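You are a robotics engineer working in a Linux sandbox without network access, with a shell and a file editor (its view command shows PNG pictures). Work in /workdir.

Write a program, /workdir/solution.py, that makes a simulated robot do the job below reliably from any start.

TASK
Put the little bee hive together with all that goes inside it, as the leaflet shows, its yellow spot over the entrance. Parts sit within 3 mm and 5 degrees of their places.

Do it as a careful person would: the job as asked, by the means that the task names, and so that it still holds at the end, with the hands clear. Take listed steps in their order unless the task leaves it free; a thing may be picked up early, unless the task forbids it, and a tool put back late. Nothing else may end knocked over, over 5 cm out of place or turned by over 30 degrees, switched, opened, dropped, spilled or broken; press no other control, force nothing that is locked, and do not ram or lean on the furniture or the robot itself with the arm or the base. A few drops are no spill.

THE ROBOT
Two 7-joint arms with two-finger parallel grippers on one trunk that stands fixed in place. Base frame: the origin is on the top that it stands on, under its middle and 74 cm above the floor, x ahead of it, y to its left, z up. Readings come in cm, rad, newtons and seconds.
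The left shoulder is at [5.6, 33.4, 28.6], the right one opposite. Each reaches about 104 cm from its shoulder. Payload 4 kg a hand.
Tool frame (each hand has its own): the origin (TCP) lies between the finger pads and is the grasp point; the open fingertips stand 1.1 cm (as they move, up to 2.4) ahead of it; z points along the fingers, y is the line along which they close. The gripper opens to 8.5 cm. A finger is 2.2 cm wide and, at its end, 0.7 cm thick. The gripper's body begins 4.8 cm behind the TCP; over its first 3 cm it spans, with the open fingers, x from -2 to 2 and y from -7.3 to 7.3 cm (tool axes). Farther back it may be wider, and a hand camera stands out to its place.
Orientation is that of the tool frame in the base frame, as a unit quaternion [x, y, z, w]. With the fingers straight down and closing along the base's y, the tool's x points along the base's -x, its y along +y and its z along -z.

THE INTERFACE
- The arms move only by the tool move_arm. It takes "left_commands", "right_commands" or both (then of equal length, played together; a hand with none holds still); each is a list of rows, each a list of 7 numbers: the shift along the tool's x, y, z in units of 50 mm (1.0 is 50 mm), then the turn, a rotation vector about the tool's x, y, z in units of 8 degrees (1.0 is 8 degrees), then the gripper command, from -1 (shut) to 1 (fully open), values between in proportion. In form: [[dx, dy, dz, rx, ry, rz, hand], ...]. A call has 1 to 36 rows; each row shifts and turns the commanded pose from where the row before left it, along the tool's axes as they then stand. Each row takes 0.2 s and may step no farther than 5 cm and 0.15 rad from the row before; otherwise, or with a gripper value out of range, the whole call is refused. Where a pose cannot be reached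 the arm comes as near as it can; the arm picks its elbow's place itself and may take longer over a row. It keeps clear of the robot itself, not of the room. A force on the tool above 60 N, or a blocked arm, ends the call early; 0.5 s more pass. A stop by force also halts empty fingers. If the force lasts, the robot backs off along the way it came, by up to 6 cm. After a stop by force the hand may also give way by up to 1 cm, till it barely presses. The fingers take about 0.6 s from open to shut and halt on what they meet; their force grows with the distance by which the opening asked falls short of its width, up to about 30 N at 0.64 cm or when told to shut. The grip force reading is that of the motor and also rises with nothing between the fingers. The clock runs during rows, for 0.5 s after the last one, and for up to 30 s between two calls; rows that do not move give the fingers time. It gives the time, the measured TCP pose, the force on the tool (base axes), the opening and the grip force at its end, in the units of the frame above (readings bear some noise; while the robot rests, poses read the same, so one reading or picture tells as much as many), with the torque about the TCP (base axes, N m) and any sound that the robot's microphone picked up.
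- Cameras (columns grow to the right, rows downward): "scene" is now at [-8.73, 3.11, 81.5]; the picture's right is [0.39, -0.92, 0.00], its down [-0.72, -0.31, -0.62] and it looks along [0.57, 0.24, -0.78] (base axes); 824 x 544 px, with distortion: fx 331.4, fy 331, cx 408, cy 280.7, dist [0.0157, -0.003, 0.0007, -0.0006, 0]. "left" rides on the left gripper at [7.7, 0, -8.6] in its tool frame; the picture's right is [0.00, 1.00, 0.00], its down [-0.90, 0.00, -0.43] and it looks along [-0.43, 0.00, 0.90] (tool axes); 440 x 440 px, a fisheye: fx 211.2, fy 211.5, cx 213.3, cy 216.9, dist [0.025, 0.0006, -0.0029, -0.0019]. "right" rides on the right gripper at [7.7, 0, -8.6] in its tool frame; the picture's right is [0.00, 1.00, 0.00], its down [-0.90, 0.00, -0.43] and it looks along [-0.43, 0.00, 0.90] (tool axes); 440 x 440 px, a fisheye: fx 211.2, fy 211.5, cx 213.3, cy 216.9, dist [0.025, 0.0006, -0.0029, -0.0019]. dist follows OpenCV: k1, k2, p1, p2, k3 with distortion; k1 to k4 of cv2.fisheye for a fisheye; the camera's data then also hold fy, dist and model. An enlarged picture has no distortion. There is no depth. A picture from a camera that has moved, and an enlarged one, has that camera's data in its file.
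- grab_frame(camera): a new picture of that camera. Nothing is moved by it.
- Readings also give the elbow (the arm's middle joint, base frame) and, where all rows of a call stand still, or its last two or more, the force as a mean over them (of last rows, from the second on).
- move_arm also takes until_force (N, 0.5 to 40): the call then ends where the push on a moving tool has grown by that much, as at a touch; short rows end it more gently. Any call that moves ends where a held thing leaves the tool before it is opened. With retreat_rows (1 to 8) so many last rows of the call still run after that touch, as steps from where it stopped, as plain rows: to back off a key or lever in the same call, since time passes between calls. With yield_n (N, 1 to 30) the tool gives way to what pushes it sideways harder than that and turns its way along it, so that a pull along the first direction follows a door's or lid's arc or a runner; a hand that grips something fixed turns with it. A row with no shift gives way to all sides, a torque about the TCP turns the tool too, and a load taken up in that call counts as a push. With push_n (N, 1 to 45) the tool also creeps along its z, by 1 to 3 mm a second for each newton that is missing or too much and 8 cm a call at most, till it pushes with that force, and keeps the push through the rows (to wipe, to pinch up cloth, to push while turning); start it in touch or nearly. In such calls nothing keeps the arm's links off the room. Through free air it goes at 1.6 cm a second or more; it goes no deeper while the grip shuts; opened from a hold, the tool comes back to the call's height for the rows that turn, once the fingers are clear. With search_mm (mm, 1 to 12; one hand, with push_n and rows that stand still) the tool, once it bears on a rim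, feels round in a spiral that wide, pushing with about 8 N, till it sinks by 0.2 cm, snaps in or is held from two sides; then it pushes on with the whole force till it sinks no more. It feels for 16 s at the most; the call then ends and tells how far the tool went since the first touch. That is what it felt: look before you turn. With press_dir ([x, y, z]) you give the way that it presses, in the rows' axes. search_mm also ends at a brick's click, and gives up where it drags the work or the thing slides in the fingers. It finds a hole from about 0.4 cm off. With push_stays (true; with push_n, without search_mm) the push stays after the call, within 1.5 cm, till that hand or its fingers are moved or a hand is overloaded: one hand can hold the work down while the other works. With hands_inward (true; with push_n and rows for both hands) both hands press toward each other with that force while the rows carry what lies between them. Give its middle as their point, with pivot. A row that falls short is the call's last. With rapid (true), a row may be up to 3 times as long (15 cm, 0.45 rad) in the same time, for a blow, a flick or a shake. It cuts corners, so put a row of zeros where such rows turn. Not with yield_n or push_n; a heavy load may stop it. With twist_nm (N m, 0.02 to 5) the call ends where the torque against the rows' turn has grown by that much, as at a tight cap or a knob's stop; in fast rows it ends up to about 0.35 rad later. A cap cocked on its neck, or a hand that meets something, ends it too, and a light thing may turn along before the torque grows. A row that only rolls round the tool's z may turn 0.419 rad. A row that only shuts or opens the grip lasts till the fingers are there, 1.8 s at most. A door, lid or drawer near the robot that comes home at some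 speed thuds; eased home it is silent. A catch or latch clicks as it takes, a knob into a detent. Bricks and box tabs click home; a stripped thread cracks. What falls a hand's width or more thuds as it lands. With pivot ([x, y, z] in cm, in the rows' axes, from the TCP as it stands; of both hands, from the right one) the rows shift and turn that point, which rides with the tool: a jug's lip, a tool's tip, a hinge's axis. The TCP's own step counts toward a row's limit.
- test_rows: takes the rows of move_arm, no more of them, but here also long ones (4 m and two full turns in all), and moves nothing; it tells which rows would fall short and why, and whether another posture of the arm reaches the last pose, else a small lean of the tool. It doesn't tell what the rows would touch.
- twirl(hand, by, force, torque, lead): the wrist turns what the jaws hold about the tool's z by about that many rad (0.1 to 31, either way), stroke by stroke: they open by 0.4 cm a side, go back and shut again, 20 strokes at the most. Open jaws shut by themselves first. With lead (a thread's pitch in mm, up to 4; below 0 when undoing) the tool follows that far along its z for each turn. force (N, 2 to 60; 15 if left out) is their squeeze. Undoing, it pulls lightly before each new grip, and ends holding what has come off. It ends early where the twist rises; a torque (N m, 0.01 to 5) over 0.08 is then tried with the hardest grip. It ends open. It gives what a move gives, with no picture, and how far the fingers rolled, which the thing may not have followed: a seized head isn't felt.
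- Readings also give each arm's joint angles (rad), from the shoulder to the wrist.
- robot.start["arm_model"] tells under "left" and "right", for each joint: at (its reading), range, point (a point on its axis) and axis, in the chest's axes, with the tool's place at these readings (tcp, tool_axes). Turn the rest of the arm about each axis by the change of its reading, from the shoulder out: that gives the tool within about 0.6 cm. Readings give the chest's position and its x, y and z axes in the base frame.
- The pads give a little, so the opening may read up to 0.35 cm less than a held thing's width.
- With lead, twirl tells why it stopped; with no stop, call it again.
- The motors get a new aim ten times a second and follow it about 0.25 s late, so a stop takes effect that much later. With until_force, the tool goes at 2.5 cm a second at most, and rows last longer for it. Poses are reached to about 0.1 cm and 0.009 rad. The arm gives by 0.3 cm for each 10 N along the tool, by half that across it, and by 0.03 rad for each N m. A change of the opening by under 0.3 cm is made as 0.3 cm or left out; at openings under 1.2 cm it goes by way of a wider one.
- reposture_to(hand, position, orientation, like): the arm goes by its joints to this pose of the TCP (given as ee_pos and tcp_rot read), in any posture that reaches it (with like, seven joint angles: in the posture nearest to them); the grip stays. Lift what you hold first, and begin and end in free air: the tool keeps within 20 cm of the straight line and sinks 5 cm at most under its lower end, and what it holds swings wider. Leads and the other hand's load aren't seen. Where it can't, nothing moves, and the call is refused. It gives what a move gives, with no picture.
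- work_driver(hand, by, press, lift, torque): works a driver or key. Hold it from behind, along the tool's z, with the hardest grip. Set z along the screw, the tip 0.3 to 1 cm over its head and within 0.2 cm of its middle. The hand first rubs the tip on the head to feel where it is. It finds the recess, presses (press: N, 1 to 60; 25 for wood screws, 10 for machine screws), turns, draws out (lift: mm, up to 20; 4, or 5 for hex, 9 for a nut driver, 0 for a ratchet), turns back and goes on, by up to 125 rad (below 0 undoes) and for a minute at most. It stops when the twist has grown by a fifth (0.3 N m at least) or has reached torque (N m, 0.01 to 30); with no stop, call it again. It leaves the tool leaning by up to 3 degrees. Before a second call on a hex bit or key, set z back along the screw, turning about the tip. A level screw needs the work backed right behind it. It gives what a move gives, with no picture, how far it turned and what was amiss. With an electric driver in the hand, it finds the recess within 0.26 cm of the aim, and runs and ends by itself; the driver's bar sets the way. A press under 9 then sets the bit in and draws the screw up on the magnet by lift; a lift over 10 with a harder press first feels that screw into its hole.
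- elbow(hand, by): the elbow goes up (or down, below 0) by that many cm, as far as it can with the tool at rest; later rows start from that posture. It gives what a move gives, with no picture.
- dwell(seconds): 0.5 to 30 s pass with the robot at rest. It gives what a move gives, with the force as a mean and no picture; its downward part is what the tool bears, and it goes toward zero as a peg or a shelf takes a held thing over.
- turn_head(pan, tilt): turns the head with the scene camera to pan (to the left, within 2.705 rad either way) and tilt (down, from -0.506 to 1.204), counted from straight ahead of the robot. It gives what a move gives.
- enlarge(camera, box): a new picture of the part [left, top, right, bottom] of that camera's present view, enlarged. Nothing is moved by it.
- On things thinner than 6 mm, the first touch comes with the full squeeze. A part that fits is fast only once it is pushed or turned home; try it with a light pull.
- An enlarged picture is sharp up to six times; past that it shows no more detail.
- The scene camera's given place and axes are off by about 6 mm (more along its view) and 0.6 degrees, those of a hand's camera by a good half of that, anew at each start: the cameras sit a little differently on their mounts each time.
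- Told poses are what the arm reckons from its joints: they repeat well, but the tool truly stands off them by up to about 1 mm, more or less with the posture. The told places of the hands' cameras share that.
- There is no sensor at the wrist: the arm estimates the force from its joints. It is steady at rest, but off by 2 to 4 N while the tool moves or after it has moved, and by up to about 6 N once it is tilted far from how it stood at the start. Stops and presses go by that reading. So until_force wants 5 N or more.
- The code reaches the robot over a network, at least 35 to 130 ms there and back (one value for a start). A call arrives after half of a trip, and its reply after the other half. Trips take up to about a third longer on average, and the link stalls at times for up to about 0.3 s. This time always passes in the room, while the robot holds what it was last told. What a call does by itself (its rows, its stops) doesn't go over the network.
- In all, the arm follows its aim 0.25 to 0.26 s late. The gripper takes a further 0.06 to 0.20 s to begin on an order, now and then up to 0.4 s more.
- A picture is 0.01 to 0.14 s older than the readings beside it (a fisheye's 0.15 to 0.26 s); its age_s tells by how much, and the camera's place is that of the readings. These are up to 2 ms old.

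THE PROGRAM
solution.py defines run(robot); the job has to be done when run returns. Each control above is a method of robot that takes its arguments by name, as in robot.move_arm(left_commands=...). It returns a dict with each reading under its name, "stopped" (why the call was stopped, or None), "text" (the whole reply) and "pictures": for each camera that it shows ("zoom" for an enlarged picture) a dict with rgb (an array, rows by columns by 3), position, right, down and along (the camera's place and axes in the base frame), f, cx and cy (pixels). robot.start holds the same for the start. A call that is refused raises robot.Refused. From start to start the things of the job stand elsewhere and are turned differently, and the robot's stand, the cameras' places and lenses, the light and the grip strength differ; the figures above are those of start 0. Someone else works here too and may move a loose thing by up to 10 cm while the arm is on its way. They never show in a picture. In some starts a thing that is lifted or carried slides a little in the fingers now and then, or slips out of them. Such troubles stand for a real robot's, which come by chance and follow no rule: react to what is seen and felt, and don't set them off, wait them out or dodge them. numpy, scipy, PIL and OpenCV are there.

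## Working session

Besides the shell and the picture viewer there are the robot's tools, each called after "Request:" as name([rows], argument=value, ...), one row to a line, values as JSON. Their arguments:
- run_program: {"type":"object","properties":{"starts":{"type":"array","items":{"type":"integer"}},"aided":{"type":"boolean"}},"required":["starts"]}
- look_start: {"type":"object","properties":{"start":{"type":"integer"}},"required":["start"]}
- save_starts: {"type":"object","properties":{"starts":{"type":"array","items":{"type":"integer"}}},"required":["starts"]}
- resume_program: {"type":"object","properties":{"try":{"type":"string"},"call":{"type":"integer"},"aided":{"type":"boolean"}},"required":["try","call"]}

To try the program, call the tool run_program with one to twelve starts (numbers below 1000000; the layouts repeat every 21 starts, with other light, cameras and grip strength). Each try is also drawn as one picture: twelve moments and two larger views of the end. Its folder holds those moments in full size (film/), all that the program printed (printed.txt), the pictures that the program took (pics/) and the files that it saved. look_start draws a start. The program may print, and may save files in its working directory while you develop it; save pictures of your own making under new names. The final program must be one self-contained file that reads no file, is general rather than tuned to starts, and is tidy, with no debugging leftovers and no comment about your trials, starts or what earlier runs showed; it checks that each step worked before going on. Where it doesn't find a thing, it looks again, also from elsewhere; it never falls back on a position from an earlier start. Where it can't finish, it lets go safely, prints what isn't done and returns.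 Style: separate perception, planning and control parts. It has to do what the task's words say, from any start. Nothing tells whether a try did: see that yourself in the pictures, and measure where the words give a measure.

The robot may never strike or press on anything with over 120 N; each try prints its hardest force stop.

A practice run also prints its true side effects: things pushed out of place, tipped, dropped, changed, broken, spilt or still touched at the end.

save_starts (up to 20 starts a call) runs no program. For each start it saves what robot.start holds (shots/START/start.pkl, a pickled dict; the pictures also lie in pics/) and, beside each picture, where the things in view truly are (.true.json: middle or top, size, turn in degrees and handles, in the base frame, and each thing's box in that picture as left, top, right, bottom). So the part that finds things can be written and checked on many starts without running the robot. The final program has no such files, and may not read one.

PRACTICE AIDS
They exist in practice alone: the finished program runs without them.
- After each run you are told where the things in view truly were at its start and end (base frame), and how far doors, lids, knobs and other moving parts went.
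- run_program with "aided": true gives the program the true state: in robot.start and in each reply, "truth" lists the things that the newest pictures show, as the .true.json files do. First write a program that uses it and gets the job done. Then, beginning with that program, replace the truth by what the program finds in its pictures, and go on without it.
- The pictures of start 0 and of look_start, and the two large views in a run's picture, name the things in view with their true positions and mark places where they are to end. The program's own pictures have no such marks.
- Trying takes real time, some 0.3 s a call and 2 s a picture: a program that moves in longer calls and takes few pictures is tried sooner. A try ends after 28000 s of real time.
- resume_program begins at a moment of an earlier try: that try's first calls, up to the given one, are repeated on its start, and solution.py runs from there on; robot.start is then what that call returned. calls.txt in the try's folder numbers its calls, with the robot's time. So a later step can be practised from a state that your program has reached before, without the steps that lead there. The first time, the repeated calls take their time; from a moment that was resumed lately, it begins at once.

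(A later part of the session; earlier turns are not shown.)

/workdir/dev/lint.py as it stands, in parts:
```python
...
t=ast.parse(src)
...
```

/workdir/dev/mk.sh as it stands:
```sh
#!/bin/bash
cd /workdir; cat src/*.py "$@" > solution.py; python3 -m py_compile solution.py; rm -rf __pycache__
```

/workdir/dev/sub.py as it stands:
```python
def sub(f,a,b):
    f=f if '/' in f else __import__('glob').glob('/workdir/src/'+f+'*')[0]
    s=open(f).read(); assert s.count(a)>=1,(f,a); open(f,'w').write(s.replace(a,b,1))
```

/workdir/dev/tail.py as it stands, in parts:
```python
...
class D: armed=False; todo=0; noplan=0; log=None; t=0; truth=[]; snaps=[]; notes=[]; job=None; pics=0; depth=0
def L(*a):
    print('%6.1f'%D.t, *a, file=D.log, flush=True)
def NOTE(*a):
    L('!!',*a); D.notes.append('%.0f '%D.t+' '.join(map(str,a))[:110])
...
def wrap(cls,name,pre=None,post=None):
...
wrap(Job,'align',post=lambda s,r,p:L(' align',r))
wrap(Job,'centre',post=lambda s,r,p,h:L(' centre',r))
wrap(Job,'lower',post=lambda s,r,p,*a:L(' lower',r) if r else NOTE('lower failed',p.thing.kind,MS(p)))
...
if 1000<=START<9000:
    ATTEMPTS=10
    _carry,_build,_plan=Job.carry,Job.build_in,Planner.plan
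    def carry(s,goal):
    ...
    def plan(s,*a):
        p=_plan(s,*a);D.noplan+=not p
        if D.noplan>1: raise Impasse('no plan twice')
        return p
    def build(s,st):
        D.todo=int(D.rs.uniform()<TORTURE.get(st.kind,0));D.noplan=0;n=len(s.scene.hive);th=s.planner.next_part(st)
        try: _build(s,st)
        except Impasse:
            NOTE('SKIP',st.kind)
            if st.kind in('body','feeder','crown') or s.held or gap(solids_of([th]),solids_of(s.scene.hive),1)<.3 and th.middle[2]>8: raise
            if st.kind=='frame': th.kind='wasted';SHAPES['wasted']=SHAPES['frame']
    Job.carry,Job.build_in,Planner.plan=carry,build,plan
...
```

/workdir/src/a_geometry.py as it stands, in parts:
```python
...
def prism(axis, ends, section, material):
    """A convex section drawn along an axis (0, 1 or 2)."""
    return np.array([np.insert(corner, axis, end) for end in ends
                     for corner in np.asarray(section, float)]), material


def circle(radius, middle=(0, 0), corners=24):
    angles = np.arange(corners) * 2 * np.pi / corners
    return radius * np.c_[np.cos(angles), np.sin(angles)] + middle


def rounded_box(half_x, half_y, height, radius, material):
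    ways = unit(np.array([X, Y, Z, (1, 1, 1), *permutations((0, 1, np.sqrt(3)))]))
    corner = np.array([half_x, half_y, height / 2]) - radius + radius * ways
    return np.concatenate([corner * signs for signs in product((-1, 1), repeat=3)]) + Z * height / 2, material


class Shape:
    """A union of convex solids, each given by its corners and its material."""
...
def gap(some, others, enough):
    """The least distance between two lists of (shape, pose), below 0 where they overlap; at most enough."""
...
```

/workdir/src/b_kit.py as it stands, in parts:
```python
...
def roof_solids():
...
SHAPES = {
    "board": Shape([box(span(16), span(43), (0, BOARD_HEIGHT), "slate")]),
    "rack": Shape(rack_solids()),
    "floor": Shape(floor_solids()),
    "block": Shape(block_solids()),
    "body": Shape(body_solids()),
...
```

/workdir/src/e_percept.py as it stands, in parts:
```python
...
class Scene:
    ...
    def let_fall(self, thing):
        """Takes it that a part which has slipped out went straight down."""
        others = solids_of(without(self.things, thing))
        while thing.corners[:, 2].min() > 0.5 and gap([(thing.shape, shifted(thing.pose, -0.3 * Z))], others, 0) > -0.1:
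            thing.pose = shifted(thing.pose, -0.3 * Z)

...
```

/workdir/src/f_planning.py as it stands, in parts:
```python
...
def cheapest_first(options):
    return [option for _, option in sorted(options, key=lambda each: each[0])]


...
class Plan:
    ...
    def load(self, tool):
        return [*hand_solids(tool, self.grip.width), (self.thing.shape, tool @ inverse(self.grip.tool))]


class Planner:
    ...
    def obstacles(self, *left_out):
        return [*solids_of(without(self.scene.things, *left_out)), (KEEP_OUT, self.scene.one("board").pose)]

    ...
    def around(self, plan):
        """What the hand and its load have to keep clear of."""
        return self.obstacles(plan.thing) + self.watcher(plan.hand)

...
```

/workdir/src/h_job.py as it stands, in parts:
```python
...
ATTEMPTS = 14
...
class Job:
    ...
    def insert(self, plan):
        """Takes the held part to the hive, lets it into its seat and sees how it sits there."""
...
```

Request:
run_program(starts=[4,5,6,7], aided=true)

```text
start 4: the program ran to its end; ended at 119 s after 51 calls; force stops 0; side effects: none; picture: runs/017_start4/film.png
truly, at the start (base frame, cm): entrance block middle [69.5, 13.5, 1.6], turned 90.0 degrees; hive body middle [49.5, -9.0, 5.9], turned 90.0 degrees; wax frame middle [66.5, -21.0, 6.0], turned 90.0 degrees; wax frame middle [66.5, -16.0, 6.0], turned 90.0 degrees; wax frame middle [66.5, -11.0, 6.0], turned 90.0 degrees; wax frame middle [66.5, -6.0, 6.0], turned 90.0 degrees; queen excluder middle [66.5, -1.0, 7.0], turned 90.0 degrees; frame feeder middle [67.0, 34.0, 4.7], turned 90.0 degrees; fondant block middle [68.0, 5.5, 4.3], turned 90.0 degrees; crown board middle [67.0, 50.0, 2.8], turned 90.0 degrees;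 queen cell plug middle [69.5, 22.0, 3.0], turned 90.0 degrees; feed hole cork middle [69.5, 27.2, 2.0], turned 90.0 degrees; hive roof middle [50.0, 47.0, 4.5], turned 90.0 degrees; hive leaflet middle [28.9, 24.6, 13.3], turned 85.0 degrees; hive floor middle [53.3, 18.0, 2.7], turned 90.0 degrees; hive board middle [58.0, 18.0, 1.8], turned 90.0 degrees
truly, at the end (base frame, cm): entrance block middle [69.5, 13.5, 1.6], turned 90.0 degrees; hive body middle [49.5, -9.0, 5.9], turned 90.0 degrees; wax frame middle [66.5, -21.0, 6.0], turned 90.0 degrees; wax frame middle [66.5, -16.0, 6.0], turned 90.0 degrees; wax frame middle [66.5, -11.0, 6.0], turned 90.0 degrees; wax frame middle [66.5, -6.0, 6.0], turned 90.0 degrees; queen excluder middle [66.5, -1.0, 7.0], turned 90.0 degrees; frame feeder middle [67.0, 34.0, 4.7], turned 90.0 degrees; fondant block middle [68.0, 5.4, 4.3], turned 90.0 degrees; crown board middle [67.0, 50.0, 2.8], turned 90.0 degrees; queen cell plug middle [69.5, 22.0, 3.0], turned 90.0 degrees; feed hole cork middle [69.5, 27.2, 2.0], turned 90.0 degrees; hive roof middle [50.0, 47.0, 4.5], turned 90.0 degrees; hive board middle [58.0, 18.0, 1.8], turned 90.0 degrees; hive floor middle [53.3, 18.0, 2.7], turned 90.0 degrees; hive leaflet middle [28.9, 24.6, 13.3], turned 85.0 degrees
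before [0.83 0.91 0.84 0.78 0.77 0.64 0.55 0.52]
  ask 3.6 3.57 0.1;  ask 3.28 3.28 0.3;  ask 2.97 3.13 5.0; then 3.13 4.7
held [0.78 0.88 0.95 0.89 0.8  0.74 0.75 0.59]
free [0.88 0.96 0.88 0.78 0.74 0.75 0.64 0.57]
  ask 3.47 3.53 0.0;  ask 3.16 3.19 0.7;  ask 2.85 3.09 6.8; then 3.09 6.6
held [0.73 0.83 0.93 0.95 0.83 0.87 0.71 0.61]
free [0.89 0.96 0.87 0.78 0.76 0.73 0.63 0.57]
after [0.82 0.92 0.84 0.77 0.78 0.67 0.59 0.53]

start 5: the program ran to its end; ended at 132 s after 72 calls; force stops 0; side effects: hv candy broken; picture: runs/017_start5/film.png
truly, at the start (base frame, cm): entrance block middle [69.5, 8.5, 1.6], turned 90.0 degrees; hive body middle [49.5, -14.0, 5.9], turned 90.0 degrees; wax frame middle [66.5, -26.0, 6.0], turned 90.0 degrees; wax frame middle [66.5, -21.0, 6.0], turned 90.0 degrees; wax frame middle [66.5, -16.0, 6.0], turned 90.0 degrees; wax frame middle [66.5, -11.0, 6.0], turned 90.0 degrees; queen excluder middle [66.5, -6.0, 7.0], turned 90.0 degrees; frame feeder middle [67.0, 29.0, 4.7], turned 90.0 degrees; fondant block middle [68.0, 0.5, 4.3], turned 90.0 degrees; crown board middle [67.0, 45.0, 2.8], turned 90.0 degrees; queen cell plug middle [69.5, 17.0, 3.0], turned 90.0 degrees; feed hole cork middle [69.5, 22.2, 2.0], turned 90.0 degrees; hive roof middle [50.0, 42.0, 4.5], turned 90.0 degrees; hive leaflet middle [29.5, 23.2, 13.3], turned 95.0 degrees; hive floor middle [53.2, 13.0, 2.7], turned 90.0 degrees; hive board middle [58.0, 13.0, 1.8], turned 90.0 degrees
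truly, at the end (base frame, cm): entrance block middle [69.5, 8.5, 1.6], turned 90.0 degrees; hive body middle [49.5, -14.0, 5.9], turned 90.0 degrees; wax frame middle [66.5, -26.0, 6.0], turned 90.0 degrees; wax frame middle [66.5, -21.0, 6.0], turned 90.0 degrees; wax frame middle [66.5, -16.0, 6.0], turned 90.0 degrees; wax frame middle [66.5, -11.0, 6.0], turned 90.0 degrees; queen excluder middle [66.5, -6.0, 7.0], turned 90.0 degrees; frame feeder middle [67.0, 29.0, 4.7], turned 90.0 degrees; fondant block middle [68.0, 0.5, 4.3], turned 90.0 degrees; crown board middle [67.0, 45.0, 2.8], turned 90.0 degrees; queen cell plug middle [69.5, 17.0, 3.0], turned 90.0 degrees; feed hole cork middle [69.5, 22.2, 2.0], turned 90.0 degrees; hive roof middle [50.0, 42.0, 4.5], turned 90.0 degrees; hive board middle [58.0, 13.0, 1.8], turned 90.0 degrees; hive floor middle [53.3, 13.0, 2.7], turned 90.0 degrees; hive leaflet middle [29.5, 23.2, 13.3], turned 95.0 degrees
before [0.81 0.89 0.81 0.84 0.84 0.68 0.64 0.56]
  ask 3.6 3.56 0.0;  ask 3.28 3.23 0.1;  ask 2.97 3.08 5.4; then 3.08 5.9
held [0.77 0.8  0.9  0.86 0.73 0.79 0.7  0.6 ]
free [0.82 0.88 0.81 0.79 0.82 0.72 0.66 0.57]
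  ask 3.47 3.56 0.1;  ask 3.16 3.19 0.1;  ask 2.85 3.04 9.7; then 3.04 10.6
held [0.68 0.79 0.84 0.9  0.81 0.84 0.7  0.59]
free [0.82 0.88 0.8  0.78 0.72 0.69 0.66 0.58]
  ask 3.2 3.19 0.0;  ask 2.5 2.73 13.4; then 2.73 13.8
held [0.56 0.55 0.59 0.65 0.7  0.78 0.89 0.8 ]
free [0.63 0.69 0.69 0.75 0.86 0.88 0.74 0.64]
  ask 0 1.96 44.7; then 1.65 45.4
held [0.32 0.32 0.3  0.45 0.45 0.45 0.44 0.48]
free [0.37 0.36 0.34 0.54 0.53 0.53 0.55 0.58]
after [0.29 0.29 0.29 0.31 0.32 0.35 0.37 0.49]

start 6: the program ran to its end; ended at 119 s after 51 calls; force stops 0; side effects: none; picture: runs/017_start6/film.png
truly, at the start (base frame, cm): entrance block middle [69.5, 13.5, 1.6], turned 90.0 degrees; hive body middle [49.5, -9.0, 5.9], turned 90.0 degrees; wax frame middle [66.5, -21.0, 6.0], turned 90.0 degrees; wax frame middle [66.5, -16.0, 6.0], turned 90.0 degrees; wax frame middle [66.5, -11.0, 6.0], turned 90.0 degrees; wax frame middle [66.5, -6.0, 6.0], turned 90.0 degrees; queen excluder middle [66.5, -1.0, 7.0], turned 90.0 degrees; frame feeder middle [67.0, 34.0, 4.7], turned 90.0 degrees; fondant block middle [68.0, 5.5, 4.3], turned 90.0 degrees; crown board middle [67.0, 50.0, 2.8], turned 90.0 degrees; queen cell plug middle [69.5, 22.0, 3.0], turned 90.0 degrees; feed hole cork middle [69.5, 27.2, 2.0], turned 90.0 degrees; hive roof middle [50.0, 47.0, 4.5], turned 90.0 degrees; hive leaflet middle [28.5, 23.7, 13.3], turned 84.0 degrees; hive floor middle [53.3, 18.0, 2.7], turned 90.0 degrees; hive board middle [58.0, 18.0, 1.8], turned 90.0 degrees
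truly, at the end (base frame, cm): entrance block middle [69.5, 13.5, 1.6], turned 90.0 degrees; hive body middle [49.5, -9.0, 5.9], turned 90.0 degrees; wax frame middle [66.5, -21.0, 6.0], turned 90.0 degrees; wax frame middle [66.5, -16.0, 6.0], turned 90.0 degrees; wax frame middle [66.5, -11.0, 6.0], turned 90.0 degrees; wax frame middle [66.5, -6.0, 6.0], turned 90.0 degrees; queen excluder middle [66.5, -1.0, 7.0], turned 90.0 degrees; frame feeder middle [67.0, 34.0, 4.7], turned 90.0 degrees; fondant block middle [68.0, 5.5, 4.3], turned 90.0 degrees; crown board middle [67.0, 50.0, 2.8], turned 90.0 degrees; queen cell plug middle [69.5, 22.0, 3.0], turned 90.0 degrees; feed hole cork middle [69.5, 27.2, 2.0], turned 90.0 degrees; hive roof middle [50.0, 47.0, 4.5], turned 90.0 degrees; hive board middle [58.0, 18.0, 1.8], turned 90.0 degrees; hive floor middle [53.3, 18.0, 2.7], turned 90.0 degrees; hive leaflet middle [28.5, 23.7, 13.3], turned 84.0 degrees
before [0.73 0.82 0.76 0.67 0.65 0.59 0.52 0.47]
  ask 3.6 3.55 0.0;  ask 3.28 3.29 0.1;  ask 2.97 3.12 4.3; then 3.12 3.7
held [0.7  0.81 0.87 0.81 0.73 0.7  0.63 0.52]
free [0.79 0.86 0.81 0.71 0.74 0.67 0.56 0.51]
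  ask 3.47 3.53 0.0;  ask 3.16 3.19 0.0;  ask 2.85 3.05 7.8; then 3.05 8.1
held [0.68 0.75 0.84 0.88 0.78 0.71 0.68 0.55]
free [0.8  0.87 0.82 0.71 0.74 0.66 0.58 0.53]
after [0.74 0.83 0.77 0.69 0.65 0.58 0.48 0.48]

start 7: the program ran to its end; ended at 131 s after 72 calls; force stops 0; side effects: none; picture: runs/017_start7/film.png
truly, at the start (base frame, cm): entrance block middle [69.5, 13.5, 1.6], turned 90.0 degrees; hive body middle [49.5, -9.0, 5.9], turned 90.0 degrees; wax frame middle [66.5, -21.0, 6.0], turned 90.0 degrees; wax frame middle [66.5, -16.0, 6.0], turned 90.0 degrees; wax frame middle [66.5, -11.0, 6.0], turned 90.0 degrees; wax frame middle [66.5, -6.0, 6.0], turned 90.0 degrees; queen excluder middle [66.5, -1.0, 7.0], turned 90.0 degrees; frame feeder middle [67.0, 34.0, 4.7], turned 90.0 degrees; fondant block middle [68.0, 5.5, 4.3], turned 90.0 degrees; crown board middle [67.0, 50.0, 2.8], turned 90.0 degrees; queen cell plug middle [69.5, 22.0, 3.0], turned 90.0 degrees; feed hole cork middle [69.5, 27.2, 2.0], turned 90.0 degrees; hive roof middle [50.0, 47.0, 4.5], turned 90.0 degrees; hive leaflet middle [29.7, 23.4, 13.3], turned 94.0 degrees; hive floor middle [53.3, 18.0, 2.7], turned 90.0 degrees; hive board middle [58.0, 18.0, 1.8], turned 90.0 degrees
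truly, at the end (base frame, cm): entrance block middle [69.5, 13.5, 1.6], turned 90.0 degrees; hive body middle [49.5, -9.0, 5.9], turned 90.0 degrees; wax frame middle [66.5, -21.0, 6.0], turned 90.0 degrees; wax frame middle [66.5, -16.0, 6.0], turned 90.0 degrees; wax frame middle [66.5, -11.0, 6.0], turned 90.0 degrees; wax frame middle [66.5, -6.0, 6.0], turned 90.0 degrees; queen excluder middle [66.5, -1.0, 7.0], turned 90.0 degrees; frame feeder middle [67.0, 34.0, 4.7], turned 90.0 degrees; fondant block middle [68.0, 5.4, 4.3], turned 90.0 degrees; crown board middle [67.0, 50.0, 2.8], turned 90.0 degrees; queen cell plug middle [69.5, 22.0, 3.0], turned 90.0 degrees; feed hole cork middle [69.5, 27.2, 2.0], turned 90.0 degrees; hive roof middle [50.0, 47.0, 4.5], turned 90.0 degrees; hive board middle [58.0, 18.0, 1.8], turned 90.0 degrees; hive floor middle [53.3, 18.0, 2.7], turned 90.0 degrees; hive leaflet middle [29.7, 23.4, 13.3], turned 94.0 degrees
before [0.78 0.91 0.85 0.79 0.75 0.62 0.52 0.46]
  ask 3.6 3.52 0.1;  ask 3.28 3.24 0.6;  ask 2.97 3.12 3.5; then 3.12 3.4
held [0.76 0.81 0.89 0.87 0.79 0.69 0.61 0.55]
free [0.83 0.9  0.85 0.8  0.74 0.66 0.58 0.52]
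  ask 3.47 3.6 0.2;  ask 3.16 3.24 0.2;  ask 2.85 3.04 8.5; then 3.04 8.7
held [0.71 0.77 0.84 0.89 0.83 0.75 0.64 0.58]
free [0.83 0.9  0.86 0.8  0.76 0.66 0.62 0.53]
  ask 3.2 3.24 0.2;  ask 2.5 2.96 14.6; then 2.96 14.4
held [0.72 0.75 0.78 0.83 0.91 0.78 0.75 0.62]
free [0.79 0.85 0.9  0.82 0.79 0.69 0.64 0.47]
  ask 0 2.76 23.8; then 2.72 23.9
held [0.68 0.71 0.68 0.71 0.74 0.78 0.9  0.73]
free [0.7  0.72 0.76 0.8  0.88 0.84 0.76 0.65]
after [0.71 0.66 0.73 0.78 0.88 0.82 0.74 0.56]
```

```bash
cd /workdir; cat dev/sub.py dev/lint.py; cat > /tmp/ed.py <<'E'
import sys; sys.path.insert(0,'/workdir/dev')
from sub import sub
sub('b','''    "roof": Shape(roof_solids()),
}
''','''    "roof": Shape(roof_solids()),
}
GRIPPED_SHAPES = {**SHAPES, "fondant": Shape([rounded_box(4.45, 1.53, 6.8, 0.3, "white")])}
''')
sub('b','''    return [(np.array(cell), "cell"), prism(2, (1.75, 2.5), circle(0.6), "yellow"), prism(2, (2.5, 3.8), circle(1.1), "yellow")]''',
'''    return [(np.array(cell), "cell"),
            prism(2, (1.75, 2.5), circle(0.6), "yellow"), prism(2, (2.5, 3.8), circle(1.1), "yellow")]''')
sub('e','''so its height and tilt are known

    @property
    def shape(self):
        return SHAPES[self.kind]
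''','''so its height and tilt are known
    gripped: bool = False

    @property
    def shape(self):
        return (GRIPPED_SHAPES if self.gripped else SHAPES)[self.kind]
''')
sub('h','''            self.held = None
            self.scene.let_fall(plan.thing)''','''            self.held, plan.thing.gripped = None, False
            self.scene.let_fall(plan.thing)''')
sub('h','''        self.held, thing.settled = plan, False
''','''        self.held, thing.settled, thing.gripped = plan, False, True
''')
sub('h','''        self.held = None if self.held is plan else self.held
''','''        if self.held is plan:
            self.held, plan.thing.gripped = None, False
''')
sub('h','np.arange(width + 0.27, width - 0.7, -0.31)','np.arange(width + 0.31, width - 0.7, -0.31)')
sub('h','_grasp_force"] > 4.5','_grasp_force"] > 3.5')
sub('f','Y), 3.2, (1.9, 1.0)),','Y), 3.2, (1.7, 1.0)),')
sub('f','''        roomy = (frame for frame in cheapest_first(options) if all(
            gap(plan.load(frame @ plan.grip.tool), self.around(giver) if plan is giver else self.obstacles(plan.thing), 4) == 4
            for plan in (giver, taker)))
''','''        obstacles = {giver: self.around(giver), taker: self.obstacles(taker.thing)}
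        roomy = (frame for frame in cheapest_first(options)
                 if all(gap(plan.load(frame @ plan.grip.tool), obstacles[plan], 4) == 4 for plan in obstacles))
''')
sub('h','except (Impasse, robot.Refused) as reason:\n        print(f"Stopped','except (Impasse, Setback, robot.Refused) as reason:\n        print(f"Stopped')
E
python3 /tmp/ed.py
python3 - <<'E'
p='/workdir/dev/tail.py';s=open(p).read()
s=s.replace("wrap(Job,'centre',","wrap(Job,'slide',post=lambda s,r,p,h:L(' slide',r))\nwrap(Planner,'shove',post=lambda s,r,t:NOTE('shove',t.kind,r and (r[0],r[1][1][:3,3],r[1][2][:3,3])))\nwrap(Job,'centre',")
s=s.replace("if D.noplan>1:","if D.noplan>3:").replace("    ATTEMPTS=10\n","    ATTEMPTS=12\n").replace("SHAPES['wasted']=SHAPES['frame']","GRIPPED_SHAPES['wasted']=SHAPES['wasted']=SHAPES['frame']")
open(p,'w').write(s)
E
dev/mk.sh; python3 dev/lint.py; dev/mk.sh dev/tail.py
```

```text
def sub(f,a,b):
    f=f if '/' in f else __import__('glob').glob('/workdir/src/'+f+'*')[0]
    s=open(f).read(); assert s.count(a)>=1,(f,a); open(f,'w').write(s.replace(a,b,1))
import ast,glob,builtins,re,collections
src=''.join(open(f).read() for f in sorted(glob.glob('/workdir/src/*.py')))
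t=ast.parse(src)
stores=set();loads=collections.Counter();astore=set();aload=collections.Counter();top=set();meth=set()
for n in ast.walk(t):
    if isinstance(n,ast.Name):
        if isinstance(n.ctx,ast.Load): loads[n.id]+=1
        else: stores.add(n.id)
    elif isinstance(n,(ast.FunctionDef,ast.ClassDef)): stores.add(n.name);meth.add(n.name)
    elif isinstance(n,ast.arg): stores.add(n.arg)
    elif isinstance(n,ast.alias): stores.add(n.asname or n.name)
    elif isinstance(n,ast.ExceptHandler) and n.name: stores.add(n.name)
    elif isinstance(n,ast.Attribute):
        if isinstance(n.ctx,ast.Load): aload[n.attr]+=1
        else: astore.add(n.attr)
    if isinstance(n,ast.ClassDef):
        for b in n.body:
            if isinstance(b,ast.AnnAssign): astore.add(b.target.id)
print('undefined',[n for n in loads if n not in stores and not hasattr(builtins,n)])
print('unused',[n for n in stores if not loads[n] and not aload[n] and n not in('_','__init__','run','self')])
print('unused attrs',[n for n in astore if not aload[n]])
import numpy as np,cv2
from scipy.spatial.transform import Rotation
known=set(dir(np))|set(dir(np.ndarray))|set(dir(cv2))|set(dir(Rotation))|set(dir(list))|set(dir(dict))|set(dir(str))|set(dir(np.linalg))|set(dir(np.random.default_rng(0)))
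print('unknown attrs',[n for n in aload if n not in astore and n not in meth and n not in known])
print('long lines',[i+1 for i,l in enumerate(src.split('\n')) if len(l)>125], 'lines',src.count('\n'))
undefined []
unused []
unused attrs []
unknown attrs ['vertices', 'default_rng', 'equations', 'start', 'move_arm', 'reposture_to', 'turn_head', 'Refused', 'simplices', 'neighbors', 'points', 'enlarge', 'grab_frame']
long lines [] lines 2086
```

Request:
run_program(starts=[8,9,10,11], aided=true)

```text
start 8: the program ran to its end; ended at 681 s after 416 calls; force stops 0; side effects: none; picture: runs/018_start8/film.png
truly, at the start (base frame, cm): entrance block middle [69.5, 8.5, 1.6], turned 90.0 degrees; hive body middle [49.5, -14.0, 5.9], turned 90.0 degrees; wax frame middle [66.5, -26.0, 6.0], turned 90.0 degrees; wax frame middle [66.5, -21.0, 6.0], turned 90.0 degrees; wax frame middle [66.5, -16.0, 6.0], turned 90.0 degrees; wax frame middle [66.5, -11.0, 6.0], turned 90.0 degrees; queen excluder middle [66.5, -6.0, 7.0], turned 90.0 degrees; frame feeder middle [67.0, 29.0, 4.7], turned 90.0 degrees; fondant block middle [68.0, 0.5, 4.3], turned 90.0 degrees; crown board middle [67.0, 45.0, 2.8], turned 90.0 degrees; queen cell plug middle [69.5, 17.0, 3.0], turned 90.0 degrees; feed hole cork middle [69.5, 22.2, 2.0], turned 90.0 degrees; hive roof middle [50.0, 42.0, 4.5], turned 90.0 degrees; hive leaflet middle [29.3, 21.5, 13.3], turned 90.0 degrees; hive floor middle [53.2, 13.0, 2.7], turned 90.0 degrees; hive board middle [58.0, 13.0, 1.8], turned 90.0 degrees
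truly, at the end (base frame, cm): hive body middle [52.0, 12.9, 8.5], turned 90.0 degrees; hive roof middle [52.0, 13.0, 16.3], turned 90.0 degrees; hive leaflet middle [29.3, 21.5, 13.3], turned 90.0 degrees; hive floor middle [53.3, 13.0, 2.7], turned 90.0 degrees; hive board middle [58.0, 13.0, 1.8], turned 90.0 degrees
The hive is together.
t 681 pics 224 cpu 197
522 Setback grasp the part is not between the fingers
533 found cork [67.35 28.82  1.95] [ 0.  0. -0.] rr [-0.05  0.02 -0.05]

start 9: the program ran to its end; ended at 654 s after 415 calls; force stops 0; side effects: none; picture: runs/018_start9/film.png
truly, at the start (base frame, cm): entrance block middle [69.5, 13.5, 1.6], turned 90.0 degrees; hive body middle [49.5, -9.0, 5.9], turned 90.0 degrees; wax frame middle [66.5, -21.0, 6.0], turned 90.0 degrees; wax frame middle [66.5, -16.0, 6.0], turned 90.0 degrees; wax frame middle [66.5, -11.0, 6.0], turned 90.0 degrees; wax frame middle [66.5, -6.0, 6.0], turned 90.0 degrees; queen excluder middle [66.5, -1.0, 7.0], turned 90.0 degrees; frame feeder middle [67.0, 34.0, 4.7], turned 90.0 degrees; fondant block middle [68.0, 5.5, 4.3], turned 90.0 degrees; crown board middle [67.0, 50.0, 2.8], turned 90.0 degrees; queen cell plug middle [69.5, 22.0, 3.0], turned 90.0 degrees; feed hole cork middle [69.5, 27.2, 2.0], turned 90.0 degrees; hive roof middle [50.0, 47.0, 4.5], turned 90.0 degrees; hive leaflet middle [28.2, 26.0, 13.3], turned 84.0 degrees; hive floor middle [53.2, 18.0, 2.7], turned 90.0 degrees; hive board middle [58.0, 18.0, 1.8], turned 90.0 degrees
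truly, at the end (base frame, cm): hive body middle [52.0, 18.0, 8.5], turned 90.0 degrees; hive roof middle [52.1, 18.0, 16.3], turned 90.0 degrees; hive leaflet middle [28.2, 26.0, 13.3], turned 84.0 degrees; hive floor middle [53.3, 18.0, 2.7], turned 90.0 degrees; hive board middle [58.0, 18.0, 1.8], turned 90.0 degrees
The hive is together.
t 654 pics 225 cpu 178
364 lower failed frame [-0.02 -0.05  0.76] tilt 0.5 turn 0.0

start 10: the program ran to its end; ended at 621 s after 398 calls; force stops 0; side effects: none; picture: runs/018_start10/film.png
truly, at the start (base frame, cm): entrance block middle [69.5, 8.5, 1.6], turned 90.0 degrees; hive body middle [49.5, -14.0, 5.9], turned 90.0 degrees; wax frame middle [66.5, -26.0, 6.0], turned 90.0 degrees; wax frame middle [66.5, -21.0, 6.0], turned 90.0 degrees; wax frame middle [66.5, -16.0, 6.0], turned 90.0 degrees; wax frame middle [66.5, -11.0, 6.0], turned 90.0 degrees; queen excluder middle [66.5, -6.0, 7.0], turned 90.0 degrees; frame feeder middle [67.0, 29.0, 4.7], turned 90.0 degrees; fondant block middle [68.0, 0.5, 4.3], turned 90.0 degrees; crown board middle [67.0, 45.0, 2.8], turned 90.0 degrees; queen cell plug middle [69.5, 17.0, 3.0], turned 90.0 degrees; feed hole cork middle [69.5, 22.2, 2.0], turned 90.0 degrees; hive roof middle [50.0, 42.0, 4.5], turned 90.0 degrees; hive leaflet middle [28.2, 22.1, 13.3], turned 94.0 degrees; hive floor middle [53.3, 13.0, 2.7], turned 90.0 degrees; hive board middle [58.0, 13.0, 1.8], turned 90.0 degrees
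truly, at the end (base frame, cm): hive body middle [52.0, 13.1, 8.5], turned 90.0 degrees; hive roof middle [52.1, 13.1, 16.3], turned 90.0 degrees; hive leaflet middle [28.2, 22.1, 13.3], turned 94.0 degrees; hive floor middle [53.3, 13.0, 2.7], turned 90.0 degrees; hive board middle [58.0, 13.0, 1.8], turned 90.0 degrees
The hive is together.
t 622 pics 216 cpu 176

start 11: the program ran to its end; ended at 674 s after 449 calls; force stops 0; side effects: none; picture: runs/018_start11/film.png
truly, at the start (base frame, cm): entrance block middle [69.5, 13.5, 1.6], turned 90.0 degrees; hive body middle [49.5, -9.0, 5.9], turned 90.0 degrees; wax frame middle [66.5, -21.0, 6.0], turned 90.0 degrees; wax frame middle [66.5, -16.0, 6.0], turned 90.0 degrees; wax frame middle [66.5, -11.0, 6.0], turned 90.0 degrees; wax frame middle [66.5, -6.0, 6.0], turned 90.0 degrees; queen excluder middle [66.5, -1.0, 7.0], turned 90.0 degrees; frame feeder middle [67.0, 34.0, 4.7], turned 90.0 degrees; fondant block middle [68.0, 5.5, 4.3], turned 90.0 degrees; crown board middle [67.0, 50.0, 2.8], turned 90.0 degrees; queen cell plug middle [69.5, 22.0, 3.0], turned 90.0 degrees; feed hole cork middle [69.5, 27.2, 2.0], turned 90.0 degrees; hive roof middle [50.0, 47.0, 4.5], turned 90.0 degrees; hive leaflet middle [29.6, 25.3, 13.3], turned 89.0 degrees; hive floor middle [53.3, 18.0, 2.7], turned 90.0 degrees; hive board middle [58.0, 18.0, 1.8], turned 90.0 degrees
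truly, at the end (base frame, cm): hive body middle [52.0, 17.9, 8.5], turned 90.0 degrees; hive roof middle [52.0, 18.0, 16.3], turned 90.0 degrees; hive leaflet middle [29.6, 25.3, 13.3], turned 89.0 degrees; hive floor middle [53.2, 17.9, 2.7], turned 90.0 degrees; hive board middle [58.0, 18.0, 1.8], turned 90.0 degrees
The hive is together.
t 674 pics 243 cpu 187
185 lower failed excluder [ 0.06  0.04 11.35] tilt 0.5 turn 0.0
216 lower failed excluder [-0.02 -0.06  2.13] tilt 0.9 turn 0.1
```

```bash
cd /workdir; for s in 8 9 10 11; do echo "-- $s"; awk '/=====/{k=$3} /inspect|unseated/{print k, $0}' runs/018_start$s/log.txt | sed 's/  */ /g' | cut -c1-120; done
```

```text
-- 8
block 114.5 inspect [ 0. -0.04 0.02] tilt 1.6 turn 0.0 true [-0.05 -0.05 -0.03]
body 157.2 inspect [-0. -0.08 -0. ] tilt 0.0 turn 0.0 true [ 0.04 -0.1 -0.04]
excluder 200.2 inspect [-0.08 -0.08 -0.04] tilt 0.5 turn 0.1 true [0.1 0.1 0.05]
frame 241.2 inspect [-0.08 -0.03 -0.02] tilt 0.1 turn 0.1 true [-0.1 -0. 0.05]
frame 282.7 inspect [ 0.09 -0.02 -0.01] tilt 0.0 turn 0.1 true [-0.09 0.1 0.05]
frame 322.5 inspect [ 0. -0.04 -0.01] tilt 0.1 turn 0.0 true [0.01 0.1 0.05]
frame 363.2 inspect [ 0.03 0.2 -0.02] tilt 2.1 turn 0.4 true [0.02 0.1 0.05]
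feeder 409.2 inspect [ 0.04 -0.03 0. ] tilt 0.2 turn 0.0 true [-0.01 0.1 0.05]
fondant 461.7 inspect [-0.03 -0.04 0.03] tilt 0.6 turn 1.5 true [0.1 0. 0. ]
crown 506.9 inspect [-0.02 -0.02 -0.02] tilt 0.1 turn 0.1 true [ 0.01 -0. 0.05]
cork 589.5 inspect [-0.01 0.05 -0.03] tilt 0.5 turn 0.0 true [0. 0.1 0. ]
plug 630.0 inspect [ 0.03 -0.08 -0.01] tilt 0.4 turn 0.0 true [-0. -0.05 -0.05]
roof 672.6 inspect [-0.01 0.08 -0.02] tilt 0.2 turn 0.3 true [ 0. 0.1 -0.05]
-- 9
block 108.0 inspect [-0.06 0.02 -0.01] tilt 2.1 turn 0.2 true [-0.06 -0.06 -0.03]
body 153.9 inspect [-0. 0.04 0.02] tilt 0.1 turn 0.1 true [-0.06 0.1 -0.04]
excluder 197.5 inspect [ 0.01 0.09 -0.03] tilt 0.4 turn 0.1 true [ 0.01 -0. 0.05]
frame 238.2 inspect [-0.07 0.07 -0.02] tilt 0.1 turn 0.1 true [-0.09 0. 0.05]
frame 282.7 inspect [-0.07 0. -0.01] tilt 0.1 turn 0.4 true [ 0.1 -0.1 0.05]
frame 324.8 inspect [ 0.04 0.01 -0.01] tilt 0.1 turn 0.2 true [ 0. -0.1 0.05]
frame 390.1 inspect [ 0.11 0.08 -0.02] tilt 0.0 turn 0.1 true [0.08 0. 0.05]
feeder 436.9 inspect [ 0.04 0. -0. ] tilt 0.1 turn 0.1 true [ 0.01 -0.1 0.05]
fondant 483.1 inspect [-0.24 0.02 0.03] tilt 0.9 turn 0.3 true [-0.2 -0. 0. ]
crown 523.3 inspect [-0. -0.11 -0.01] tilt 0.1 turn 0.2 true [ 0. -0.2 0.05]
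cork 564.8 inspect [ 0.02 -0.04 -0.03] tilt 0.6 turn 0.0 true [ 0.08 0. -0. ]
plug 603.3 inspect [ 0.06 -0.02 -0. ] tilt 0.5 turn 0.0 true [ 0.11 0.05 -0.05]
roof 645.5 inspect [ 0.03 0.03 -0.02] tilt 0.2 turn 0.1 true [ 0.1 0.1 -0.05]
-- 10
block 112.6 inspect [-0.09 0.09 -0.01] tilt 1.6 turn 0.1 true [ 0.06 -0.14 -0.03]
body 154.8 inspect [-0. 0.04 -0.01] tilt 0.0 turn 0.0 true [-0.06 -0. -0.04]
excluder 197.1 inspect [ 0.02 -0.01 -0.05] tilt 0.9 turn 0.6 true [0.1 0.1 0.05]
frame 235.5 inspect [ 0.06 -0.04 0.01] tilt 0.2 turn 0.1 true [ 0.1 -0.1 0.05]
frame 274.3 inspect [ 0.04 0.04 -0. ] tilt 0.1 turn 0.0 true [ 0.01 -0. 0.05]
frame 316.0 inspect [-0.03 -0.01 -0.01] tilt 0.0 turn 0.2 true [ 0.02 -0. 0.05]
frame 355.8 inspect [-0.03 0.17 -0.04] tilt 1.6 turn 0.2 true [ 0.03 -0.1 0.05]
feeder 402.0 inspect [-0.01 0.01 0. ] tilt 0.2 turn 0.5 true [-0.01 -0. 0.06]
fondant 447.4 inspect [-0.07 -0.04 0.05] tilt 0.6 turn 0.5 true [0. 0. 0.]
crown 493.8 inspect [-0.04 -0.01 0.01] tilt 0.2 turn 0.1 true [ 0.01 -0.01 0.05]
cork 532.4 inspect [ 0.06 0.01 -0.02] tilt 0.3 turn 0.0 true [ 0.07 -0. 0.01]
plug 570.7 inspect [ 0.01 -0. -0.02] tilt 1.0 turn 0.0 true [ 0.01 0.05 -0.05]
roof 612.4 inspect [ 0.06 0.02 -0.02] tilt 0.2 turn 0.3 true [ 0.1 0.1 -0.05]
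-- 11
block 112.3 inspect [-0.05 0. -0. ] tilt 1.7 turn 1.3 true [ 0.05 -0.05 -0.03]
body 155.3 inspect [ 0. 0.05 -0.03] tilt 0.0 turn 0.1 true [-0.06 -0. -0.04]
excluder 254.9 inspect [ 0.05 0.05 -0.01] tilt 0.1 turn 0.2 true [-0.08 -0.1 0.05]
frame 294.3 inspect [-0.07 -0.02 -0.02] tilt 0.1 turn 0.2 true [0. 0. 0.05]
frame 335.5 inspect [-0.02 0.01 -0. ] tilt 0.1 turn 0.2 true [-0.09 0. 0.05]
frame 376.0 inspect [-0.05 0.03 0. ] tilt 0.2 turn 0.1 true [0.01 0. 0.05]
frame 417.6 inspect [-0.07 0.05 -0. ] tilt 0.1 turn 0.5 true [0.02 0. 0.06]
feeder 465.6 inspect [ 0.06 -0.01 -0.03] tilt 0.2 turn 0.6 true [-0.01 0. 0.04]
fondant 505.5 inspect [0. 0.01 0.06] tilt 0.2 turn 0.1 true [0. 0. 0.]
crown 544.2 inspect [ 0.03 0.02 -0.08] tilt 0.0 turn 0.2 true [-0.09 0.11 0.05]
cork 586.8 inspect [ 0.06 -0.03 -0.05] tilt 0.7 turn 0.0 true [ 0.13 -0.1 -0.01]
plug 624.4 inspect [ 0.03 -0.06 -0.02] tilt 0.2 turn 0.0 true [ 0.08 -0.05 -0.05]
roof 665.7 inspect [ 0.04 -0.01 -0.07] tilt 0.1 turn 0.1 true [ 0.1 0.1 -0.05]
```

```bash
cd /workdir; awk '$1>335 && $1<392' runs/018_start9/log.txt | cut -c1-190; echo; awk '$1>165 && $1<245' runs/018_start11/log.txt | cut -c1-190 | grep -v '  #'
```

```text
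 336.6    feel True [ 0.07 -0.02 -0.08] F [-0.2 -0.4  0.4]
 336.6   #47 confirm True frame [ 66.42 -21.16   5.95] [-0. -0. -0.] moved [ 0.02 -0.02 -0.  ] ev 0.91 [0.95, 0.89]  true [66.5, -21.0, 6.0] y90.0 t0 err [-0.08 -0.16 -0.05] cpu 0.6
 338.7  grasped 1.4 33.7 F [-0.2 -0.4  0.5]
 338.7  > carry
 340.2    feel True [-0.04 -0.03  0.04] F [ 0.6 -0.2 -2. ]
 346.6   #48 measure True frame [52.23 11.2  21.13] [ 0.9 -0.5  0.2] moved [-0.02 -0.05  0.1 ] ev 0.86 [0.91, 0.84, 0.87] hive 0.76 true [52.3, 11.3, 21.1] y90.0 t1 err [-0.07 -0.1   0.03] c
 346.6    held miss [ 0.27  0.01 11.78] tilt 1.0 turn 0.2 true [ 0.3   0.   11.75]
 350.6    feel True [-0.04 -0.01 -0.06] F [ 1.2 -0.2 -0.2]
 350.6   #49 measure True frame [51.88 11.16 19.27] [-0.4  0.3  0.2] moved [-0.02  0.02 -0.02] ev 0.87 [0.87, 0.84, 0.9] hive 0.76 true [52.0, 11.3, 19.2] y90.0 t1 err [-0.12 -0.14  0.07] cp
 350.6    held miss [-0.05  0.01  9.92] tilt 0.5 turn 0.2 true [0.01 0.   9.85]
 355.7    settle [-0.03 -0.03  0.07] 0.005
 355.7  align True
 358.2    feel True [-0.05  0.   -0.09] F [ 1.3 -0.5  0.3]
 362.8    feel True [0.05 0.   0.  ] F [ 0.5 -2.  -0.8]
 362.8  slide True
 364.2    feel True [ 0.07 -0.02  0.  ] F [-0.4 -0.5 -0.4]
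 364.2   #50 measure True frame [51.99 11.16 10.15] [-0.1 -0.2 -0.2] moved [-0.    0.02 -0.5 ] ev 0.82 [0.85, 0.81, 0.79] hive 0.78 true [52.0, 11.2, 10.1] y90.0 t1 err [-0.01 -0.04  0.05] c
 364.2    held miss [ 0.03 -0.05  0.8 ] tilt 0.3 turn 0.3 true [-0.   -0.1   0.75]
 364.2  centre False
 364.2   #51 measure True frame [51.95 11.12 10.11] [-0.4  0.3  0.1] moved [-0.05 -0.04 -0.03] ev 0.84 [0.84, 0.84, 0.82] hive 0.80 true [52.0, 11.2, 10.2] y90.0 t1 err [-0.05 -0.08 -0.09] c
 364.2    held miss [-0.02 -0.05  0.76] tilt 0.5 turn 0.0 true [ 0.   -0.1   0.85]
 364.2 !! lower failed frame [-0.02 -0.05  0.76] tilt 0.5 turn 0.0
 373.2    feel True [ 0.   -0.   -0.09] F [ 0.5 -0.3 -1.2]
 373.2   #52 measure True frame [51.91 11.08 19.4 ] [-0.5  0.1  0.1] moved [ 0.05 -0.04  0.13] ev 0.88 [0.92, 0.85, 0.9] hive 0.76 true [52.0, 11.2, 19.4] y90.0 t1 err [-0.09 -0.12 -0.  ] cp
 373.2    held miss [ 0.05 -0.08 10.05] tilt 0.5 turn 0.1 true [ 0.09 -0.1  10.05]
 376.4    settle [0.03 0.09 0.05] 0.010
 376.4  align True
 378.8    feel True [ 0.01  0.09 -0.01] F [ 0.7  0.6 -0.5]
 383.6    feel True [ 0.03 -0.1  -0.04] F [ 0.9 -0.2 -0.5]
 383.6  slide True
 384.9    feel True [ 0.02 -0.02 -0.02] F [ 0.3 -0.6 -0.6]
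 384.9   #53 measure True frame [51.96 11.13 10.19] [ 0.  -0.6  0. ] moved [ 0.06 -0.   -0.03] ev 0.80 [0.82, 0.82, 0.77] hive 0.79 true [51.9, 11.2, 10.3] y90.0 t0 err [ 0.06 -0.07 -0.11] c
 384.9    held miss [ 0.06 -0.02  0.84] tilt 0.7 turn 0.0 true [-0.02 -0.1   0.95]
 384.9    settle [-0.   -0.02 -0.02] 0.006
 384.9  centre True
 384.9  lower True
 384.9  > let_go
 390.1   #54 measure True frame [51.98 11.24  9.33] [-0.  -0.   0.1] moved [ 0.08  0.08 -0.02] ev 0.90 [0.96, 0.95, 0.81] hive 0.78 true [52.0, 11.3, 9.4] y90.0 t0 err [-0.02 -0.06 -0.07] cp
 390.1  inspect [ 0.11  0.08 -0.02] tilt 0.0 turn 0.1 true [0.08 0.   0.05]
 390.1 ===== feeder
 390.1  plan left [-0. -0.  0.] [0. 0. 0.] w 4.2 open 6.2
 390.1  > pick

 168.4    feel True [-0.02 -0.07 -0.04] F [-0.2  0.3  0.3]
 170.4  grasped 0.36 24.6 F [-0.2  0.2  0.5]
 170.4  > carry
 171.8    feel True [-0.03  0.03  0.03] F [ 0.  -0.3  0.3]
 177.2    held miss [-0.13 -0.05 13.89] tilt 0.4 turn 0.1 true [ 0.1   0.1  13.85]
 180.6    feel True [ 0.01  0.05 -0.05] F [0.  1.8 0.5]
 180.6    held miss [-0.04 -0.07 12.17] tilt 0.4 turn 0.1 true [-0.    0.1  12.15]
 183.2    settle [-0.05 -0.08  0.02] 0.007
 183.2  align True
 185.4    feel True [-0.   -0.03  0.46] F [1.2 0.6 4.7]
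 185.4    held miss [ 0.06  0.04 11.35] tilt 0.5 turn 0.0 true [-0.1  -0.   11.35]
 185.4 !! lower failed excluder [ 0.06  0.04 11.35] tilt 0.5 turn 0.0
 188.9    feel True [-0.05  0.04  0.  ] F [-0.2  1.   0. ]
 188.9    held miss [ 0.08 -0.01 12.2 ] tilt 0.5 turn 0.1 true [-0.12  0.1  12.25]
 193.5    settle [ 0.09  0.04 -0.02] 0.007
 193.5  align True
 195.7    feel True [ 0.04 -0.03  0.01] F [-0.4  1.   0.2]
 202.5    feel True [0.   0.02 0.61] F [0.3 1.5 7.7]
 203.2 !! SHORT go right [-0.03 -0.06 -0.59] 0.66
 203.2    held miss [-0.06 -0.03  1.56] tilt 0.3 turn 0.2 true [ 0.08 -0.    1.55]
 205.9    feel True [ 0.13 -0.04  0.03] F [ 3.   1.2 -0.2]
 207.5    feel True [ 0.18 -0.02  0.45] F [3.1 1.1 3.8]
 208.3    held miss [-0.04 -0.06  1.61] tilt 1.2 turn 0.5 true [ 0.09 -0.1   1.65]
 211.2    feel True [-0.2   0.04 -0.  ] F [ 2.5  1.4 -0.9]
 213.4    stop: stopped in row 6 (right hand): the force on the tool changed by as much as was asked; the  [[1.4, 1.4, 0.6]]
 215.1    stop: stopped in row 4 (right hand): the force on the tool changed by as much as was asked; the  [[0.1, -0.6, 0.6]]
 215.1    feel False [-0.13  0.05  0.57] F [ 0.1 -0.6  0.6]
 215.9    held miss [-0.02 -0.04  2.1 ] tilt 1.0 turn 0.2 true [-0.01  0.    2.15]
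 215.9  slide False
 215.9    held miss [-0.02 -0.06  2.13] tilt 0.9 turn 0.1 true [-0.01  0.    2.15]
 215.9 !! lower failed excluder [-0.02 -0.06  2.13] tilt 0.9 turn 0.1
 223.8    feel True [ 0.05 -0.03  0.04] F [ 0.7 -0.1  0. ]
 223.8    held miss [-0.07  0.08 12.29] tilt 0.3 turn 0.5 true [ 0.03 -0.1  12.35]
 227.3    settle [0.   0.04 0.05] 0.006
 227.3  align True
 229.7    feel True [-0.01 -0.06 -0.04] F [ 0.4  1.2 -0.1]
 236.6    stop: stopped in row 31 (right hand): the force on the tool changed by as much as was asked; the [[-2.7, 0.9, 1.5]]
 237.6    feel True [0.16 0.05 0.54] F [ 0.  -1.5  7.4]
 238.4 !! SHORT go right [-0.1  -0.07 -0.56] 0.72
 238.4    held miss [0.13 0.01 1.55] tilt 0.3 turn 0.1 true [-0.18 -0.    1.55]
 241.2    feel True [-0.15  0.03 -0.05] F [-1.2  0.4 -0.3]
 242.8    feel True [-0.1   0.05  0.47] F [-4.5 -2.5  5.3]
 243.5    held miss [ 0.04 -0.06  1.7 ] tilt 1.2 turn 0.4 true [-0.08 -0.    1.65]
```

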